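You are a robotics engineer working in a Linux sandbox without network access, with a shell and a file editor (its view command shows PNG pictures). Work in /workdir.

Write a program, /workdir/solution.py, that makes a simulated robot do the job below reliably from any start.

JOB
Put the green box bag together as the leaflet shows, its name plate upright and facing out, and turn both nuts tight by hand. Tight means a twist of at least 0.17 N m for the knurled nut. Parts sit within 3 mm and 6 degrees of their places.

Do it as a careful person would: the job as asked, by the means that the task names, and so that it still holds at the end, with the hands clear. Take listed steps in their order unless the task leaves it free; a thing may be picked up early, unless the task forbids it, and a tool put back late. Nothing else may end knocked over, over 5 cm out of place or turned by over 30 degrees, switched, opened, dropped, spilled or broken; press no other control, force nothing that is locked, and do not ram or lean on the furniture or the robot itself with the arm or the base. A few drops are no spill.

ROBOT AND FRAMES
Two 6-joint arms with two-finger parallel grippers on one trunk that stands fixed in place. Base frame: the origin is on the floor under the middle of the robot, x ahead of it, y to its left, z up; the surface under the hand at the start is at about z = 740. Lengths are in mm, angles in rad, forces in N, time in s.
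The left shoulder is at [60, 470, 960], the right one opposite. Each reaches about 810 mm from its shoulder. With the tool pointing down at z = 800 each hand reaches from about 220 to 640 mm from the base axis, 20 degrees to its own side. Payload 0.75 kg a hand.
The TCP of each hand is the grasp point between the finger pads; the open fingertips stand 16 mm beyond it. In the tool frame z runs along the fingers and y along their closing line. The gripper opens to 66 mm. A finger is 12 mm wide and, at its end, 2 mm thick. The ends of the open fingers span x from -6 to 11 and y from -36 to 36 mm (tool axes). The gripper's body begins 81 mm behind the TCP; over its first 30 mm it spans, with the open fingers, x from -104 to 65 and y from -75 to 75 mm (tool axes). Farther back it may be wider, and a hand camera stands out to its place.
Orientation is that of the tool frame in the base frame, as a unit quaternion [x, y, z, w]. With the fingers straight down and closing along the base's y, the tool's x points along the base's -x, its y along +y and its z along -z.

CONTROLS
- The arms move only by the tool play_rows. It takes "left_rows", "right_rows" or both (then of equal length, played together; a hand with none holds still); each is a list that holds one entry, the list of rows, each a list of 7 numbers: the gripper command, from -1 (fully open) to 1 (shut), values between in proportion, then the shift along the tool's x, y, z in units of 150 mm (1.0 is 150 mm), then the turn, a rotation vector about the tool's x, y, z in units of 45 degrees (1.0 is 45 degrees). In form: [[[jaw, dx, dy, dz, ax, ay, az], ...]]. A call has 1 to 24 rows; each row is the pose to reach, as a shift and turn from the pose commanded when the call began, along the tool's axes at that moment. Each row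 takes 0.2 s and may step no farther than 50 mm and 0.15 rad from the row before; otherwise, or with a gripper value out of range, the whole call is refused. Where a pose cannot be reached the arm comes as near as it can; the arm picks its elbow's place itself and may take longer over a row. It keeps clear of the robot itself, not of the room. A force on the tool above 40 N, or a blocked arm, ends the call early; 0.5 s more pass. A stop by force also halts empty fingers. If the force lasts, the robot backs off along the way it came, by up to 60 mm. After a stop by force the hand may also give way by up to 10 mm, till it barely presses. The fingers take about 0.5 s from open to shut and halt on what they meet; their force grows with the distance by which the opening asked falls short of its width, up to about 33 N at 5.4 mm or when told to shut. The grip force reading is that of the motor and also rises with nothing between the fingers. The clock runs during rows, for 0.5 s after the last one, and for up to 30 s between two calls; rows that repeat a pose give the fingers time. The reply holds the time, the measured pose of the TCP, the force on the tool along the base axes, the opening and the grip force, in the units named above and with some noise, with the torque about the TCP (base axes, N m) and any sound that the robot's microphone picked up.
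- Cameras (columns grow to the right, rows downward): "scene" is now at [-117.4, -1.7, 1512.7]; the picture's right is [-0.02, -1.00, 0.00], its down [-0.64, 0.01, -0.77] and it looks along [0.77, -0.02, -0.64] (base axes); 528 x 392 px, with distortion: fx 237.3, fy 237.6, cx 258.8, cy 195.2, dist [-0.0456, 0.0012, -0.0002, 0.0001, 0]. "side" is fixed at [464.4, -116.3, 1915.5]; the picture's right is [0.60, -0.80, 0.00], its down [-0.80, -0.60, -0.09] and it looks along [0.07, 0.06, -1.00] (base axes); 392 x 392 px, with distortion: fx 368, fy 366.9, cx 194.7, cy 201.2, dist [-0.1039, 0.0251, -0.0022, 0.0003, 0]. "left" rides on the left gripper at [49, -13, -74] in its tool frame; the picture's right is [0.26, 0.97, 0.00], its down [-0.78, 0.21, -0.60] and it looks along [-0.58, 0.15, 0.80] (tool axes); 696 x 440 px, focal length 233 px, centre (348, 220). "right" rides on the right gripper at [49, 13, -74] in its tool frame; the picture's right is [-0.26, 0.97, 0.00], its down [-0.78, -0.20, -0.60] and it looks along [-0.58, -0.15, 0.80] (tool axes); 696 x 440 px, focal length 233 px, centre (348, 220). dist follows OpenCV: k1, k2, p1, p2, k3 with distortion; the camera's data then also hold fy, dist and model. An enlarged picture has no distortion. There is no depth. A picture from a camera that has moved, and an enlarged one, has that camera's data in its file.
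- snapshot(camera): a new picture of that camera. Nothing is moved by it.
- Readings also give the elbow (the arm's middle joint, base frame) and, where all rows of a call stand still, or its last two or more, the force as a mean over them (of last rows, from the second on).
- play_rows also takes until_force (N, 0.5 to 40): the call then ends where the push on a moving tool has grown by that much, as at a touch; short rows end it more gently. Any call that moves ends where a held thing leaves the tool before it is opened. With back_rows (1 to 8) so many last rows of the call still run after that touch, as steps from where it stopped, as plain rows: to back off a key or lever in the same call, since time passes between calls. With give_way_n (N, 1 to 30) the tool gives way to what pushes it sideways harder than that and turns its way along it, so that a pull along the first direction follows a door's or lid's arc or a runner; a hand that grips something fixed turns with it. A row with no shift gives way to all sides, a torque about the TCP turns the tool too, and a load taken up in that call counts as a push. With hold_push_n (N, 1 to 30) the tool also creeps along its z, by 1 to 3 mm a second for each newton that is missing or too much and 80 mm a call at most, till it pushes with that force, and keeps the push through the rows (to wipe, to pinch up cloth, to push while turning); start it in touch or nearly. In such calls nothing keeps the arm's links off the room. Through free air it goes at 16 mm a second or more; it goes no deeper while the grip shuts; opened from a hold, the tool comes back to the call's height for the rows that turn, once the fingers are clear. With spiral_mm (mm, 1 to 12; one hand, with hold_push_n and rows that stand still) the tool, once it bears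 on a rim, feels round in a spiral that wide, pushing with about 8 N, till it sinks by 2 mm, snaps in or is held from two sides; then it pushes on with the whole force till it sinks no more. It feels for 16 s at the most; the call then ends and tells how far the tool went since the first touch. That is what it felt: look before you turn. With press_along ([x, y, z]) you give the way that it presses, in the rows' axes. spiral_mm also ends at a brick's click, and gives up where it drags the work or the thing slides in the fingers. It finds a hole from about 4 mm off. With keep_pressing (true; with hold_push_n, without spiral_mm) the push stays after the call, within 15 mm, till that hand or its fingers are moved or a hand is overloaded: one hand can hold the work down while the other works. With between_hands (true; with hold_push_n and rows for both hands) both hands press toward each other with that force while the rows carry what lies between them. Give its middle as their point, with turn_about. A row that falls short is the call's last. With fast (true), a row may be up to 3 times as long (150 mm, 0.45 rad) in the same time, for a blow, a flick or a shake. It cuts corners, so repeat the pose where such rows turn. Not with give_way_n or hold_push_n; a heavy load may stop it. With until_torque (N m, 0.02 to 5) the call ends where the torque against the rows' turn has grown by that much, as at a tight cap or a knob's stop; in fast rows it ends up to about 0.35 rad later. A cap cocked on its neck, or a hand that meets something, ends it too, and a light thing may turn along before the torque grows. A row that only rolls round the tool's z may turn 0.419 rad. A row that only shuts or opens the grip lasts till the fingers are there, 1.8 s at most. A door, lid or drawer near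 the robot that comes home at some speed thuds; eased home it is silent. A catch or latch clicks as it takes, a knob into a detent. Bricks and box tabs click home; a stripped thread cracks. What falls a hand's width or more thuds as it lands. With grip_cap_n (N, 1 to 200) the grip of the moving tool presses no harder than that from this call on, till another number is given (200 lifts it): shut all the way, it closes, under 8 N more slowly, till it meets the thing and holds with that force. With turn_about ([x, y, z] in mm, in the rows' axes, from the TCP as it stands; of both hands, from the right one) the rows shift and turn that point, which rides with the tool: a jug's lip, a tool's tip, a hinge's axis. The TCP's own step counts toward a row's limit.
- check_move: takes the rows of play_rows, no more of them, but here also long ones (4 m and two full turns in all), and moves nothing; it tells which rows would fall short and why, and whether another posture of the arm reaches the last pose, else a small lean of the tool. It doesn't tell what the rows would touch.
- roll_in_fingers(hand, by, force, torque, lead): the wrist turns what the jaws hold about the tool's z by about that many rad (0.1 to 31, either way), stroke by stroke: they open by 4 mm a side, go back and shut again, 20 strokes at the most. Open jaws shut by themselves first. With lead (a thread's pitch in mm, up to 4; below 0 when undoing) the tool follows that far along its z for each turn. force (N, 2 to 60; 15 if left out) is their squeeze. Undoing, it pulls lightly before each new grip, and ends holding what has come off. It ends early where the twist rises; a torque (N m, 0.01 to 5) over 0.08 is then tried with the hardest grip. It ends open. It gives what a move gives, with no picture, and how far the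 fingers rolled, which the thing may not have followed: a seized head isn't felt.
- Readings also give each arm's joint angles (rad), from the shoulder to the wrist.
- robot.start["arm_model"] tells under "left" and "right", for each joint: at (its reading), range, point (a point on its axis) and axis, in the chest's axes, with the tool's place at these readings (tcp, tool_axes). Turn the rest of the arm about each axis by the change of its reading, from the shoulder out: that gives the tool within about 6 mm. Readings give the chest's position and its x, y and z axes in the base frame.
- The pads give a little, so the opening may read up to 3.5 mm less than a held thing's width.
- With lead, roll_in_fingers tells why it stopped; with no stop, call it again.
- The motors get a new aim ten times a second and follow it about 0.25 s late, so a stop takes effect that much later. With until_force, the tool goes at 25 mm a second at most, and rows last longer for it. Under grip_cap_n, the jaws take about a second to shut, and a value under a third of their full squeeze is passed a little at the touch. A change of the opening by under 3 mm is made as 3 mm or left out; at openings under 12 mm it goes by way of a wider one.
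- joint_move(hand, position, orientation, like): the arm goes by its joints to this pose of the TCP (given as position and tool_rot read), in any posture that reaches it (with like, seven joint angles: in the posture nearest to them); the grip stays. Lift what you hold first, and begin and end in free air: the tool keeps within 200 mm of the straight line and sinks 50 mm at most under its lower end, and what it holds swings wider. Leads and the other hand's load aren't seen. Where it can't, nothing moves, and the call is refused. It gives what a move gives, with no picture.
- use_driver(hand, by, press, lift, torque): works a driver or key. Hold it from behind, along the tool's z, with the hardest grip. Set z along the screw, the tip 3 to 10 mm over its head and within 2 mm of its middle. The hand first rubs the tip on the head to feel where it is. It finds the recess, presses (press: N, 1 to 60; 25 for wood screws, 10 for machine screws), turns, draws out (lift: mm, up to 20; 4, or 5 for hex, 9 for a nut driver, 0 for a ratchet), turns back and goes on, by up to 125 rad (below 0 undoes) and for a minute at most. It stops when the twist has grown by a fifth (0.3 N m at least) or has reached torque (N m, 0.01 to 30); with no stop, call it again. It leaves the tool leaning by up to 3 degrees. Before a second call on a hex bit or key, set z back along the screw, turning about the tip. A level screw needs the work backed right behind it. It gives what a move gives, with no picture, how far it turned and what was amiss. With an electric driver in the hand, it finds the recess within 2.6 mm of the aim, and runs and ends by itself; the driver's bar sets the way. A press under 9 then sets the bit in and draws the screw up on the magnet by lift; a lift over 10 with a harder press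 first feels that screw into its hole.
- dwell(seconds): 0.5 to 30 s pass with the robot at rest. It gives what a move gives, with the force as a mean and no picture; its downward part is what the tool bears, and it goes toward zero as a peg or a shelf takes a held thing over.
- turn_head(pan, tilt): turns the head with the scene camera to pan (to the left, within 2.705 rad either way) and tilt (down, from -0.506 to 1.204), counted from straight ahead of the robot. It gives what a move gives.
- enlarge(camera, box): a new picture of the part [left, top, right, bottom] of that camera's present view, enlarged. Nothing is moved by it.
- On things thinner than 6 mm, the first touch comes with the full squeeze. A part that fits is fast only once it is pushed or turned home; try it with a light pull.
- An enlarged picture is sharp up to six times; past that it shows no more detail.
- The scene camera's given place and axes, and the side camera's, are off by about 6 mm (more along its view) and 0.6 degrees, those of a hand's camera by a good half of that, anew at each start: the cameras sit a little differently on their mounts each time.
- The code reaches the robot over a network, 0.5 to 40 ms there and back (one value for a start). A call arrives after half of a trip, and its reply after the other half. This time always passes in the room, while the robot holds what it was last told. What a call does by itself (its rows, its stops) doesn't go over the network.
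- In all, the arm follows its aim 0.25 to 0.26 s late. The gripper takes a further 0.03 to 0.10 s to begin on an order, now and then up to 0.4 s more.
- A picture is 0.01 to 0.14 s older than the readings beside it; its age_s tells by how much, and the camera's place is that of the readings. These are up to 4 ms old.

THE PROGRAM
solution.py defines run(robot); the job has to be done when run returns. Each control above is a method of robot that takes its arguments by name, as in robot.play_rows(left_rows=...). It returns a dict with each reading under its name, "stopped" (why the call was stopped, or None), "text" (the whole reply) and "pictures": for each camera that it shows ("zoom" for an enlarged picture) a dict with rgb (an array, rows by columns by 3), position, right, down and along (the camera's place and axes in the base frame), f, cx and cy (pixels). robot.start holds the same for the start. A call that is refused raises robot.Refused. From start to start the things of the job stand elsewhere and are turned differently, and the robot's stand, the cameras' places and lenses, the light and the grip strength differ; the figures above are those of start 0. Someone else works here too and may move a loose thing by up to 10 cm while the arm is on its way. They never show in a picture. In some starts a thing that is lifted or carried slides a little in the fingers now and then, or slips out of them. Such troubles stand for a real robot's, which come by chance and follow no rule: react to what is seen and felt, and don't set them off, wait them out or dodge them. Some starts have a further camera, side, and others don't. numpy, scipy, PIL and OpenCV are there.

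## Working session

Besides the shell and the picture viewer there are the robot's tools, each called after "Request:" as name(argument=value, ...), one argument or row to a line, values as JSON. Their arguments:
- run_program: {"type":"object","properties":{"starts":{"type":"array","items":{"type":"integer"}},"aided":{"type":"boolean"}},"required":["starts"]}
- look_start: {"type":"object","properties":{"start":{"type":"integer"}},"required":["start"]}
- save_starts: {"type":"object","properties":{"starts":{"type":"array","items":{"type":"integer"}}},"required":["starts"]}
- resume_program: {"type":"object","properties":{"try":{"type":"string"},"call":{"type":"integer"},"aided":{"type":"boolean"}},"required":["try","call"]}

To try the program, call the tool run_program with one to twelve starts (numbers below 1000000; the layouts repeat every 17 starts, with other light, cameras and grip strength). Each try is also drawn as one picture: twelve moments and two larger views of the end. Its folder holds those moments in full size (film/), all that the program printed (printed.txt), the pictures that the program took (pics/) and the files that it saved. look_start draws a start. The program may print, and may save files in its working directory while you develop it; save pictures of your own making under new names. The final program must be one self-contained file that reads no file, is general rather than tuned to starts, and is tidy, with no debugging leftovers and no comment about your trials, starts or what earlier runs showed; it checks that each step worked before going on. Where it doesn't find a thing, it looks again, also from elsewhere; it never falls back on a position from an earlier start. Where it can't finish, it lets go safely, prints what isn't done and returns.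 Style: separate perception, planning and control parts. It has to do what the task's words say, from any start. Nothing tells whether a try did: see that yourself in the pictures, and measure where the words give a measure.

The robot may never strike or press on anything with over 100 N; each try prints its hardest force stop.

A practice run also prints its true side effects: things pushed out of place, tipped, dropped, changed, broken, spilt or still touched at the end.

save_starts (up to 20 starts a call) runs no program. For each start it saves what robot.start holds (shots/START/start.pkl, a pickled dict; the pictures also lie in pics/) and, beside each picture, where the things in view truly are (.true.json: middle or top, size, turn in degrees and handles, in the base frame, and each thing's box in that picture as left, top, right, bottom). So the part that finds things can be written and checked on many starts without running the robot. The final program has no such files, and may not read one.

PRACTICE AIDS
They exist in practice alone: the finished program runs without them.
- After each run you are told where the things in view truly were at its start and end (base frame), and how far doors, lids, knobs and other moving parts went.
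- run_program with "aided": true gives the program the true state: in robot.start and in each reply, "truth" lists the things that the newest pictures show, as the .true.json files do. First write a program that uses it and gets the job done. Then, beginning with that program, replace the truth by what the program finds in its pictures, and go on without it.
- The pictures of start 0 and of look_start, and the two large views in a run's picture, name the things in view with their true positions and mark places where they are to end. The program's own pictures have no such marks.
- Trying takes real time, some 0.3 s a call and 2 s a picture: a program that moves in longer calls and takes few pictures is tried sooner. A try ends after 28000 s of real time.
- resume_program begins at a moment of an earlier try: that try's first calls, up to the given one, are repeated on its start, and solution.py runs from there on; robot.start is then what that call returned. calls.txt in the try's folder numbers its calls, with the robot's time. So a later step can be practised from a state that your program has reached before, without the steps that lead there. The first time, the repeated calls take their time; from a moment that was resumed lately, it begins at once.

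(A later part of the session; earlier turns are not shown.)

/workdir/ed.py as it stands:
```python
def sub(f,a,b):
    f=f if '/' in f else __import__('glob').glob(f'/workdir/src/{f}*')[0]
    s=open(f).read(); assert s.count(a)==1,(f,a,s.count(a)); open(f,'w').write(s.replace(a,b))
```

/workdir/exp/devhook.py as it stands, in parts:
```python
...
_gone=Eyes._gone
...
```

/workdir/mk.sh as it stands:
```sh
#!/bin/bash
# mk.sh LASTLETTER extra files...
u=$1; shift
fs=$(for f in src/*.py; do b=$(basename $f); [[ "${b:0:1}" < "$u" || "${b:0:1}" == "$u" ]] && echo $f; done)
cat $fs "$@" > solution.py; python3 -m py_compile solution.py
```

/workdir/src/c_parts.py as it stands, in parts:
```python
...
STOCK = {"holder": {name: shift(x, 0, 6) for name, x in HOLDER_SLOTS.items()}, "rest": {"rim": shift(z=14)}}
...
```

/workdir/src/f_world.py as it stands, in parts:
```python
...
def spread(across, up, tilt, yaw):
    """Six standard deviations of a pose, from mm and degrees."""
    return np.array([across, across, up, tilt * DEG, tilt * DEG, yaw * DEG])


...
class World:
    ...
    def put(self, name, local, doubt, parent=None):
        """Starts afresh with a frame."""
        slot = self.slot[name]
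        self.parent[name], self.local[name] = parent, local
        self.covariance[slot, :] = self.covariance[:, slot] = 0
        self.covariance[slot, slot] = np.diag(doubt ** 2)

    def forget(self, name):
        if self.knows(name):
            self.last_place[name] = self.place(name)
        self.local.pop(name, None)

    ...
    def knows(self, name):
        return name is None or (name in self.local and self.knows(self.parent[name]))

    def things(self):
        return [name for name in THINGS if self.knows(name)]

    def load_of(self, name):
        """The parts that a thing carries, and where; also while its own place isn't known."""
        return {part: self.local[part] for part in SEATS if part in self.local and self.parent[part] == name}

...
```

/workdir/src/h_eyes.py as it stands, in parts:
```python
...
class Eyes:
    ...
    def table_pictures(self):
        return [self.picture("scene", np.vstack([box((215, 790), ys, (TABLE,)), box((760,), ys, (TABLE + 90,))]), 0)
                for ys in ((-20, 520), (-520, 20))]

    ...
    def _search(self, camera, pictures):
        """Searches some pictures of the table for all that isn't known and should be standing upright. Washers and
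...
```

```bash
cd /workdir; grep -v '^   m' runs/068_start705/log.txt | cut -c1-260 | head -90
```

```text
 review_table c6-17 4s  unknown ['holder', 'handle', 'leaflet']
== survey c4-35 6s () t=40 clock 1109.3 
BAG [267.  -0. 740.] tilt 0 yaw -89
 review_table c58-61 1s ho24 re38 wa100 wa100 nu87 nu91 unknown ['handle', 'leaflet']
 height_in_bag c61-62 0s handle None
 likely_spots c75-75 2s handle near [264.  12. 880.] [[193.0, 10.0, 752.0], [238.0, 6.0, 787.0], [162.0, -43.0, 769.0]]
 identify c90-90 4s handle True [230.   6. 752.] tilt 95 yaw -89 unread set() m1.94 e0.83 t95 | m1.94 e0.83 t95 | m1.90 e0.80 t95
 push c90-90 6s handle None None 
 settle c95-105 0s True miss [0.77 1.22] sag [ 0. 20.  5. -3.  1. -0.]
 move_by c108-110 0s [ 57.29 180.68   2.44] [288.82 175.03 867.6 ] F [1.3, -4.2, -1.4]
 drag c90-116 1s left rim [ 57. 181.   0.] bag [324. 179. 740.] tilt 0 yaw -89
Setback: no hand gets at the handle
 review_table c118-124 2s ho14 re40 wa100 wa100 nu30 nu91 unknown ['holder', 'handle', 'leaflet']
 height_in_bag c124-125 0s handle None
 likely_spots c138-138 2s handle near [229.   6. 753.] [[192.0, 5.0, 751.0]]
 identify c151-151 3s handle True [229.   6. 754.] tilt 95 yaw -90 unread set() m1.99 e0.86 t95 | m1.98 e0.85 t95
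 review_table c151-157 3s re40 ha36 wa100 wa100 nu30 nu90 unknown ['holder']
 push c157-157 2s handle right [85.    0.73  0.  ] slant 15 at [208.5  -46.54 773.92]
 settle c160-161 0s True miss [0.99 0.33] sag [-0. 18.  4. -4.  2. -1.]
 move_by c162-163 0s [-0. -0. -5.] [207.16 -45.72 772.62] F [-0.1, 0.8, 1.2]
 move_by c163-164 0s [85.    0.73  0.  ] [290.55 -45.89 771.79] F [-3.2, -2.6, 0.5]
 move_by c164-165 0s [-8.   -0.07 45.  ] [285.86 -46.4  817.42] F [2.1, 3.7, -1.6]
 review_table c169-175 2s re39 wa100 wa100 nu30 nu91 le57 unknown ['holder', 'handle']
 review_table c175-181 2s re39 wa100 wa100 nu30 nu93 le58 unknown ['holder', 'handle']
 height_in_bag c181-182 0s handle None
 likely_spots c195-195 2s handle near [229.   6. 754.] [[252.0, -14.0, 751.0]]
 identify c208-208 2s handle True [286.   2. 753.] tilt 95 yaw -66 unread set() m2.16 e0.96 t95 | m2.16 e0.96 t95
 relay c208-208 13s handle picks 25 left lean 5 pinch [59.2   0.   24.85] w13.7 cost 6.8 goal [399. 315. 754.] tilt 96 yaw 90
 settle c213-215 0s True miss [0.82 1.18] sag [-0. 23. 10. -2.  0.  1.]
 take c208-221 0s handle left lean 5 gap 12.6 off [ 8.38  2.29 -1.59 -0.43  0.73  6.39]
 settle c224-225 0s True miss [1.99 0.59] sag [-2. 18.  8. -2. -1. -2.]
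 set_down c221-229 5s left F [0.1, 0.0, -2.5]
 review_table c231-237 2s re39 wa100 wa100 nu30 nu92 le57 unknown ['holder', 'handle']
 review_table c237-243 2s re40 wa100 wa100 nu30 nu92 le57 unknown ['holder', 'handle']
 height_in_bag c243-244 0s handle None
 likely_spots c255-255 2s handle near [400. 315. 756.] [[435.0, 315.0, 754.0]]
 identify c266-266 3s handle True [399. 316. 753.] tilt 90 yaw 90 unread set() m2.14 e0.95 t90 | m2.14 e0.95 t90 | m1.93 e0.77 t91
 settle c271-274 0s True miss [0.54 0.03] sag [ 1. 16.  8. -2. -3.  2.]
 move_by c277-279 0s [ -58.55 -167.07    1.94] [233.48  12.78 860.36] F [-0.9, 5.8, -0.5]
 drag c266-285 1s left rim [ -59. -167.   -0.] bag [268.  17. 740.] tilt 0 yaw -90
 review_table c285-291 2s re39 ha95 wa100 wa100 nu87 nu92 le57 unknown ['holder']
== bring_bag c151-291 51s () t=550 clock 1643.7 
 relay c291-291 1s handle picks 109 left lean 30 pinch [59.2   0.   24.85] w13.7 cost 7.0 goal [402. 252. 747.] tilt 12 yaw -30
 settle c295-299 0s True miss [0.95 1.54] sag [-0. 18.  4. -0. -1.  0.]
 take c291-304 0s handle left lean 30 gap 12.7 off [ 8.85  2.45  0.87 -3.33  0.69  6.48]
  STOP 311 play_rows stopped in row 9 (left hand): the force on the tool passed its limit at 40 N (the readings are from after the stop); the commanded pose is now the measured one
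  STOP 312 play_rows stopped in row 9 (left hand): the force on the tool changed by as much as was asked; the commanded pose now lies on the row's line, as far along as the tool got
  STOP 314 play_rows stopped in row 7 (left hand): the force on the tool passed its limit at 40 N (the readings are from after the stop); the commanded pose is now the measured one
 set_down c304-318 2s left F [1.7, -0.1, -1.9]
 review_table c321-327 2s re38 wa100 wa100 nu88 nu93 le56 unknown ['holder', 'handle']
 height_in_bag c327-328 0s handle None
 likely_spots c340-340 2s handle near [408. 249. 763.] [[390.0, 196.0, 759.0]]
 identify c351-351 3s handle True [405. 228. 769.] tilt 107 yaw -28 unread set() m2.11 e0.90 t107 | m2.11 e0.90 t107
 relay c351-351 5s handle picks 27 left lean 10 pinch [59.2   0.   24.85] w13.7 cost 4.4 goal [488. 214. 754.] tilt 96 yaw -150
 settle c356-359 0s True miss [0.88 1.11] sag [ 1. 18.  6.  1.  1. -1.]
  STOP 363 play_rows stopped in row 8 (left hand): the held thing left the tool; the commanded pose is now the measured one
Setback: the left arm was stopped: stopped in row 8 (left hand): the held thing left the tool; the commanded pose is now the measured one
 review_table c370-376 2s re37 wa100 wa100 nu87 nu93 le55 unknown ['holder', 'handle']
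 height_in_bag c376-377 0s handle None
 likely_spots c388-388 2s handle near [405. 229. 800.] [[402.0, 213.0, 758.0], [447.0, 139.0, 780.0]]
 identify c400-400 3s handle True [424. 241. 769.] tilt 107 yaw -38 unread set() m2.10 e0.89 t107 | m2.10 e0.89 t107
 relay c400-400 5s handle picks 35 left lean 10 pinch [59.2   0.   24.85] w13.7 cost 4.4 goal [488. 214. 754.] tilt 96 yaw -150
 settle c405-410 0s True miss [0.75 0.51] sag [ 1. 19.  7.  2. -2. -1.]
 take c400-415 0s handle left lean 10 gap 13.0 off [-10.02  -2.84  -1.56  -1.57   1.31   7.63]
 settle c417-421 0s False miss [3.67 3.15] sag [-6.  6.  2. -7.  9. -0.]
  STOP 422 play_rows stopped in row 6 (left hand): the force on the tool changed by as much as was asked; the commanded pose now lies on the row's line, as far along as the tool got
  STOP 424 play_rows stopped in row 6 (left hand): the force on the tool changed by as much as was asked; the commanded pose now lies on the row's line, as far along as the tool got
 set_down c415-428 1s left F [1.0, -1.1, -1.0]
 review_table c431-437 2s re39 wa100 wa100 nu87 nu90 le55 unknown ['holder', 'handle']
 height_in_bag c437-438 0s handle None
 likely_spots c451-451 1s handle near [493. 211. 763.] [[474.0, 242.0, 766.0]]
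 identify c464-464 2s handle True [496. 214. 756.] tilt 76 yaw -144 unread set() m2.11 e0.91 t76
 relay c464-464 1s handle picks 147 left lean 30 pinch [59.2   0.   24.85] w13.7 cost 7.1 goal [402. 252. 747.] tilt 12 yaw -30
 settle c469-475 0s True miss [0.9  0.29] sag [-0. 19. 10. -0. -2. -4.]
 take c464-480 1s handle left lean 30 gap 12.6 off [ 9.52  2.49  0.78 -1.5  -0.69  7.6 ]
 settle c483-487 0s False miss [5.65 2.93] sag [20. -5. -1. 23. 17. 42.]
  STOP 489 play_rows stopped in row 1 (left hand): the force on the tool passed its limit at 40 N (the readings are from after the stop); the commanded pose is now the measured one
Setback: the left arm has met something
== _seating c492-492 0s NONE slip 2.0 7.8
 relay c492-492 0s handle picks 1 left lean 30 pinch [59.2   0.   24.85] w13.7 cost 0.7 goal [403. 252. 746.] tilt 12 yaw -30
 set_down c492-498 1s left F [1.0, 0.1, -1.4]
 review_table c501-507 2s re39 wa100 wa100 nu87 nu89 le56 unknown ['holder', 'handle']
 height_in_bag c507-508 0s handle None
 likely_spots c519-519 2s handle near [405. 253. 745.] [[402.0, 192.0, 752.0], [447.0, 160.0, 775.0]]
 identify c533-533 3s handle True [397. 229. 757.] tilt 97 yaw 8 unread set() m2.13 e0.94 t97 | m2.13 e0.94 t97 | m2.13 e0.94 t97
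 relay c533-533 1s handle picks 59 left lean 30 pinch [59.2   0.   24.85] w13.7 cost 8.6 goal [402. 252. 747.] tilt 12 yaw -30
 settle c538-541 0s True miss [0.08 0.11] sag [ 1. 21.  5.  4. -1. -2.]
Setback: the left hand gets no proper hold of the handle
Not done: handle
```

View /workdir/runs/068_start705/film.png

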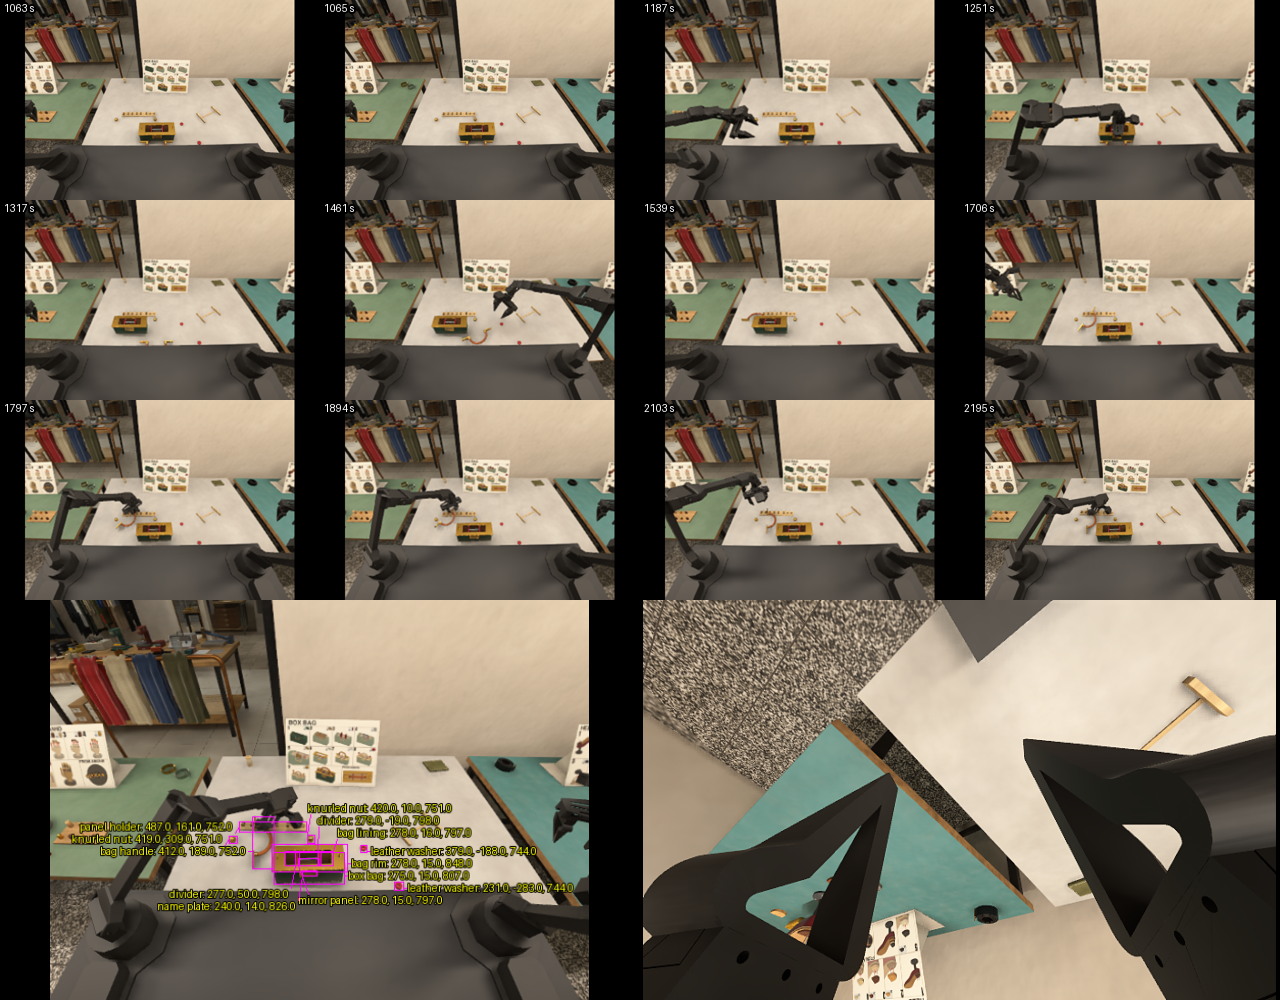

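```bash
cd /workdir; for r in runs/061_* runs/059_* runs/060_*; do [ -f $r/log.txt ] && echo $r $(grep review_table $r/log.txt | grep -o ' ho[0-9]*' | tr -d '\n') '|' $(grep review_table $r/log.txt | grep -c "unknown.*holder") $(grep review_table $r/log.txt | grep -c "unknown.*rest"); done | cut -c1-200; grep -n "class Overview" -A75 src/g_search.py
```

```text
runs/061_start611 ho53 ho55 ho54 ho54 ho61 ho69 ho76 ho77 ho78 ho77 ho77 ho78 ho77 ho77 ho77 ho79 ho78 | 0 0
runs/061_start612 ho50 ho48 ho50 ho45 ho49 ho60 ho60 ho62 ho65 ho68 ho68 ho67 ho69 ho68 ho68 ho68 ho68 ho68 ho68 ho68 | 0 0
runs/061_start613 ho54 ho54 ho54 ho53 ho54 ho54 ho61 ho60 ho65 ho67 ho67 ho66 ho66 ho65 ho66 ho66 ho67 ho66 ho66 ho67 | 0 0
runs/061_start614 ho51 ho52 ho51 ho52 ho52 ho60 ho61 ho60 ho66 ho75 ho75 ho76 ho75 ho75 ho75 ho76 ho75 ho76 ho75 ho75 | 0 0
runs/061_start615 ho54 ho54 ho53 ho53 ho53 ho64 ho71 ho80 ho79 ho77 ho77 ho77 ho77 ho77 ho79 ho79 ho75 ho78 | 0 0
runs/061_start616 ho54 ho54 ho55 ho53 ho53 ho56 ho65 ho77 ho78 ho76 ho77 ho77 ho78 ho78 ho75 ho70 ho73 ho72 | 0 0
runs/060_start611 ho54 ho55 ho53 ho53 ho59 ho66 ho75 ho79 ho78 ho79 ho79 ho79 ho78 ho79 ho78 ho79 ho78 | 0 0
68:class Overview:
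69-    """Some pictures of the table, in which to try a thing at every place and turn."""
70-
71-    CELL, BORDER = 3.0, 70
72-
73-    def __init__(self, pictures, world, known):
74-        self.views = [Sorted(picture, world.place(picture.camera), world.bodies(known)) for picture in pictures]
75-        low, high = WORK_AREA[0] - self.BORDER * self.CELL, WORK_AREA[1] + self.BORDER * self.CELL
76-        self.grid = np.stack(np.meshgrid(*map(np.arange, low, high, [self.CELL] * 2), indexing="ij"), -1)
77-        self.levels = {}
78-
79-    def _likeness(self, material, points):
80-        values = np.max([view.likeness(material, points) for view in self.views], 0)
81-        return np.where(values < 0, np.float32(MAYBE), values)
82-
83-    def _level(self, material, z):
84-        if (material, z) not in self.levels:
85-            points = np.dstack([self.grid, np.full(self.grid.shape[:2], TABLE + z)])
86-            self.levels[material, z] = self._likeness(material, points)
87-        return self.levels[material, z]
88-
89-    def score(self, bodies):
90-        """How much of some bodies shows at their place; well under MAYBE means that they aren't there."""
91-        points, _, materials = template(bodies)
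92-        return sum(self._likeness(m, points[None, materials == m]).sum() for m in set(materials)) / len(points)
93-
94-    def matches(self, bodies, turns, most=3):
95-        """The best (score, pose) for a group of bodies that stands on the table, at one of the turns."""
96-        inside, outside, materials = template(bodies)
97-        rows, columns = np.array(self.grid.shape[:2]) - 2 * self.BORDER
98-        scores = np.zeros((len(turns), rows, columns), np.float32)
99-        for points, weight in ((outside, -0.5), (inside, 1.0)):
100-            levels = [self._level(m, 3 * round(z / 3)) for m, z in zip(materials, points[:, 2])]
101-            for score, yaw in zip(scores, turns):
102-                cells = np.round((points @ rot_z(yaw).T)[:, :2] / self.CELL).astype(int) + self.BORDER
103-                total = sum(level[i:i + rows, j:j + columns] for level, (i, j) in zip(levels, cells))
104-                score += weight / len(points) * total
105-        found = []
106-        for _ in range(most):
107-            k, i, j = np.unravel_index(scores.argmax(), scores.shape)
108-            at = self.grid[i + self.BORDER, j + self.BORDER]
109-            found.append((scores[k, i, j], pose((*at, TABLE), rot_z(turns[k]))))
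110-            scores[:, max(i - 6, 0):i + 7, max(j - 6, 0):j + 7] = 0
111-        return [(score, place) for score, place in found if score > 0.25]
112-
113-
114-def guesses(overview, name, load):
115-    """Poses that the colours suggest for a thing that stands upright and carries a load of parts, best first."""
116-    kind = kind_of(name)
117-    loads = [(kind_of(part).shape, offset) for part, offset in load.items()
118-             if name != "bag" or part in ("rim", "handle")]
119-    turns = [0.0] if kind.is_round else np.arange(0, 360 / len(kind.alike), 4) * DEG
120-    return [place for _, place in overview.matches([(kind.shape, np.eye(4))] + loads, turns)]
121-
122-
123-# =============================================================================
124-# Perception: finding a part that may lie anyhow
125-# =============================================================================
126-
127-class Evidence:
128-    """Where a picture shows each material and the known things don't account for it (up to 1), and where they do
129-    account for what it shows (down to -1)."""
130-
131-    STEP = 2
132-
133-    def __init__(self, picture, world):
134-        self.picture, self.eye = picture, world.place(picture.camera)
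135-        grid = np.dstack(np.meshgrid(*(np.arange(0, n, self.STEP) for n in picture.size)))
136-        self.rays = np.dstack([(grid - picture.centre) / picture.f, np.ones(grid.shape[:2])]) @ self.eye[:3, :3].T
137-        origin = self.eye[:3, 3]
138-        bodies = [body for body in world.in_the_way(picture.camera, None) if body[0] is not SHADE]
139-        depth, expected = (a.reshape(grid.shape[:2]) for a in cast(bodies, origin, self.rays.reshape(-1, 3))[:2])
140-        to_table = (TABLE - origin[2]) / np.minimum(self.rays[..., 2], -1e-3)
141-        spots = (origin + self.rays * to_table[..., None])[..., :2]
142-        bare = np.isinf(depth) & ((spots > WORK_AREA[0] - 20) & (spots < WORK_AREA[1])).all(-1)
143-        self.depth = np.minimum(depth, to_table).astype(np.float32)
```

```bash
cd /workdir; cat src/i_planning.py; grep -n '"holder"' -B1 -A6 src/c_parts.py | head -60
```

```text
# =============================================================================
# Planning: keeping clear of things
# =============================================================================

CLEARANCE = 24.0
BACK_OF_TABLE = np.array([(780, y, z) for y in range(-350, 351, 10) for z in range(740, 1001, 20)], float)


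def room_at_base(points):
    """How far the nearest of some points is in front of the robot's base plate, or above it."""
    return np.maximum(points[:, 0] - BASE_PLATE.high[0], points[:, 2] - BASE_PLATE.high[2]).min()


class Surroundings:
    """What one arm must keep clear of, as points."""

    def __init__(self, world, hand, leave_out=(), other_rolls=(0.0,)):
        self.world, self.hand = world, hand
        self.held = [(kind_of(name).shape, world.relative(hand, name)) for name in world.riding_on(hand)]
        bodies = world.bodies([name for name in world.things()
                               if name not in leave_out and name not in world.riding_on(hand)])
        tool = world.place(other(hand))
        bodies += arm_bodies(other(hand), world.joints[other(hand)], tool)[1:] + finger_bodies(tool, WIDEST)
        bodies += [(HAND_BODY, tool @ pose(axes=rot_z(roll))) for roll in other_rolls]
        self.things = np.vstack([apply(place, shape.cloud) for shape, place in bodies] + [BACK_OF_TABLE])
        self.solids = [(shape, inverse(place)) for shape, place in bodies]

    def _distance(self, bodies, points, within):
        for shape, place in bodies:
            middle, radius = apply(place, (shape.low + shape.high) / 2), norm(shape.high - shape.low) / 2
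            near = points[(np.abs(points - middle) < radius + within).all(1)]
            within = shape.distance(apply(inverse(place), near), within)
        return within

    def finger_room(self, tool, gap):
        fingers = finger_bodies(tool, gap)
        corners = np.vstack([apply(place, finger.hull) for finger, place in fingers])
        return min(self._distance(fingers, self.things, 30.0), room_at_base(corners))

    def cuts_in(self, points):
        """Whether any of the points is well inside a thing, or below the table."""
        return points[:, 2].min() < TABLE - 1.5 or any(
            shape.distance(apply(back, points), -1.0) < -1 for shape, back in self.solids
            if norm(apply(back, points[0]) - shape.middle) < norm(shape.high - shape.middle) + 90)

    def body_room(self, tool, q):
        """Room round the hand's body and the forearm; the robot's base plate asks for more than things do."""
        bodies = arm_bodies(self.hand, q, tool)[:2]
        corners = apply(tool, HAND_BODY.points)
        return min(self._distance(bodies, self.things, 40.0), corners[:, 2].min() - TABLE, room_at_base(corners) - 5)

    def load_room(self, tool):
        return self._distance([(shape, tool @ local) for shape, local in self.held], self.things, 40.0)

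    def cost(self, tool, gap, finger_room=2.0):
        """What speaks against having the tool here; infinite if it can't be."""
        q = self.world.joints_for(self.hand, tool)
        in_joints = room_in_joints(q)
        if in_joints < 0 or apply(tool, HAND_BODY.points)[:, 2].min() < TABLE + 7:
            return np.inf
        fingers = self.finger_room(tool, gap)
        body = self.body_room(tool, q) if fingers >= finger_room else 0
        if body < 7 or self.cuts_in(apply(tool, fingertips(gap))):
            return np.inf
        strain = 6 * max(0.25 - in_joints, 0) + 80 * max(q[1] - 1.15, 0) + 0.05 * abs(q[5])
        return strain + max(25 - body, 0) / 8 + max(6 - fingers, 0) / 8

    def reaches(self, tool):
        return room_in_joints(self.world.joints_for(self.hand, tool)) >= 0

    def _raised(self, tool, by):
        """Joint angles for the tool raised, and drawn in or out as far as its reach asks."""
        inward = unit((SHOULDER[self.hand] - tool[:3, 3] + TOOL_LENGTH * tool[:3, 2]) * [1, 1, 0])
        choices = (self.world.joints_for(self.hand, pose(by * UP + way * inward) @ tool)
                   for way in (0, *range(8, 160, 8), *range(-15, -150, -15)))
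        return next((q for q in choices if room_in_joints(q) >= 0), None)

    def _room(self, tool, q, gap):
        """The least room round the hand and its load."""
        points = np.vstack([apply(tool @ local, shape.points) for shape, local in self.held]
                           + [tool[None, :3, 3] + 16 * tool[:3, 2]])
        return min(self.finger_room(tool, gap), self.body_room(tool, q), self.load_room(tool), room_at_base(points),
                   points[:, 2].min() - TABLE)

    def _tightness(self, path, gap):
        """By how much (mm) a path comes closer to things than it should; near its ends it may be as close as they."""
        joints = np.vstack([np.linspace(a, b, int(np.abs(b - a).max() / 0.05) + 2) for a, b in zip(path, path[1:])])
        tools = [self.world.tool_at(self.hand, q) for q in joints]
        room = np.array([self._room(tool, q, gap) for tool, q in zip(tools, joints)])
        wanted = np.full(len(room), CLEARANCE)
        for end in (0, -1):
            way = np.array([norm((tool[:3, 3] - tools[end][:3, 3])[:2]) for tool in tools])
            wanted = np.minimum(wanted, min(room[end], CLEARANCE) - 4 + 0.5 * way)
        return (wanted - room).max()

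    def _lowest(self, tool, gap):
        """How low the tool can come straight down from a pose."""
        while self.reaches(raised(tool, -8)):
            spare = self._room(tool, self.world.joints_for(self.hand, tool), gap) - CLEARANCE - 2
            if spare < 2:
                break
            tool = raised(tool, -spare)
        return tool[2, 3]

    def _lowered(self, up, down, gap):
        """The way between two upright legs, as low as things allow."""
        tools = [self.world.tool_at(self.hand, q)
                 for q in np.linspace(up[-1], down[0], int(np.abs(down[0] - up[-1]).max() / 0.04) + 2)]
        way = np.r_[0, np.cumsum([max(norm(s[:3]), 120 * norm(s[3:])) for s in map(step_between, tools, tools[1:])])]
        legs = [[(q, self.world.tool_at(self.hand, q)[2, 3]) for q in leg] for leg in (up, down)]
        lowest = np.array([self._lowest(tool, gap) for tool in tools])
        lowest[[0, -1]] = np.maximum(lowest[[0, -1]], (legs[0][0][1], legs[1][-1][1]))
        levels = (lowest - 2 * np.maximum(np.abs(way - way[:, None]) - 15, 0)).max(1)
        across = [self.world.joints_for(self.hand, raised(tool, min(z - tool[2, 3], 0)))
                  for tool, z in zip(tools, levels)]
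        return [q for q, z in legs[0] if z <= levels[0]] + across + [q for q, z in legs[1] if z <= levels[-1]]

    def way_out(self, gap):
        """Joint angles that lead up from where the tool is, until the hand and its load are clear of things."""
        tool, path = self.world.place(self.hand), [self.world.joints[self.hand]]
        for q in (self._raised(tool, by) for by in range(10, 200, 10)):
            if q is None:
                break
            path.append(q)
            if self._room(self.world.tool_at(self.hand, q), q, gap) >= CLEARANCE:
                break
        return path

    def route(self, goal, gap):
        """Joint angles that lead to a pose: straight up, over everything, and straight down. A load is kept as
        low as things allow, so that a fall does little harm."""
        world, hand = self.world, self.hand
        ends = (world.place(hand), world.joints[hand]), (goal, world.joints_for(hand, goal))
        best = np.inf, None, None
        for level in max(tool[2, 3] for tool, _ in ends) + np.arange(0, 260, 30):
            legs = [[q] + [self._raised(tool, by) for by in np.linspace(0, level - tool[2, 3], 6)[1:]]
                    for tool, q in ends]
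            up, down = ([q for q in leg if q is not None] for leg in (legs[0], legs[1][::-1]))
            best = min(best, (self._tightness(up + down, gap), up, down), key=lambda way: way[0])
            if best[0] <= 0:
                break
        tightness, up, down = best
        if self.held:
            low = self._lowered(up, down, gap)
            if self._tightness(low, gap) <= max(tightness, 0) + 3:
                return low
        return up + down
218-                REVERSIBLE, (rot_x(86 * DEG), rot_x(163 * DEG)), is_round=True),
219:    "holder": Kind(holder_shape()),
220-    "rest": Kind(rest_shape()),
221-    "leaflet": Kind(leaflet_shape()),
222-}
223-
224-# What the two stands carry at first, and where.
225:STOCK = {"holder": {name: shift(x, 0, 6) for name, x in HOLDER_SLOTS.items()}, "rest": {"rim": shift(z=14)}}
226-
227-# Where each part sits in the bag, in the leaflet's order.
228-SEATS = {
229-    "lining": shift(z=9),
230-    "divider 1": pose((-33.85, 0, 12), rot_z(90 * DEG)), "divider 2": pose((33.85, 0, 12), rot_z(90 * DEG)),
231-    "mirror": shift(z=12), "plate": shift(0, -38.6, 70.4), "rim": shift(z=105), "handle": shift(z=111),
```

```bash
cd /workdir; cat > e16.py <<'EOF'
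from ed import sub
sub('h','''        """Looks over the table with the scene camera, and searches for what has moved or is missing."""
        world, pictures = self.world, self.table_pictures()
        gone = [name for name in world.things() if world.parent[name] in (None, *STOCK) and self._gone(pictures, name)]
        for name in {world.parent[name] or name for name in gone}:
            world.forget(name)
        self._search("scene", pictures)
''','''        """Looks over the table with the scene camera, and searches for what has moved or is missing. An empty stand
        that isn't found elsewhere may just be hidden, so the arms still keep clear of where it was."""
        world, pictures = self.world, self.table_pictures()
        gone = {world.parent[name] or name for name in world.things()
                if world.parent[name] in (None, *STOCK) and self._gone(pictures, name)}
        for name in gone:
            world.forget(name)
        self._search("scene", pictures)
        for name in gone & set(STOCK):
            if not world.knows(name) and not world.load_of(name):
                world.put(name, world.last_place[name], spread(4, 0.1, 0.1, 3))
''')
EOF
python3 e16.py
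./mk.sh m exp/devhook.py
```

```text
(no output)
```

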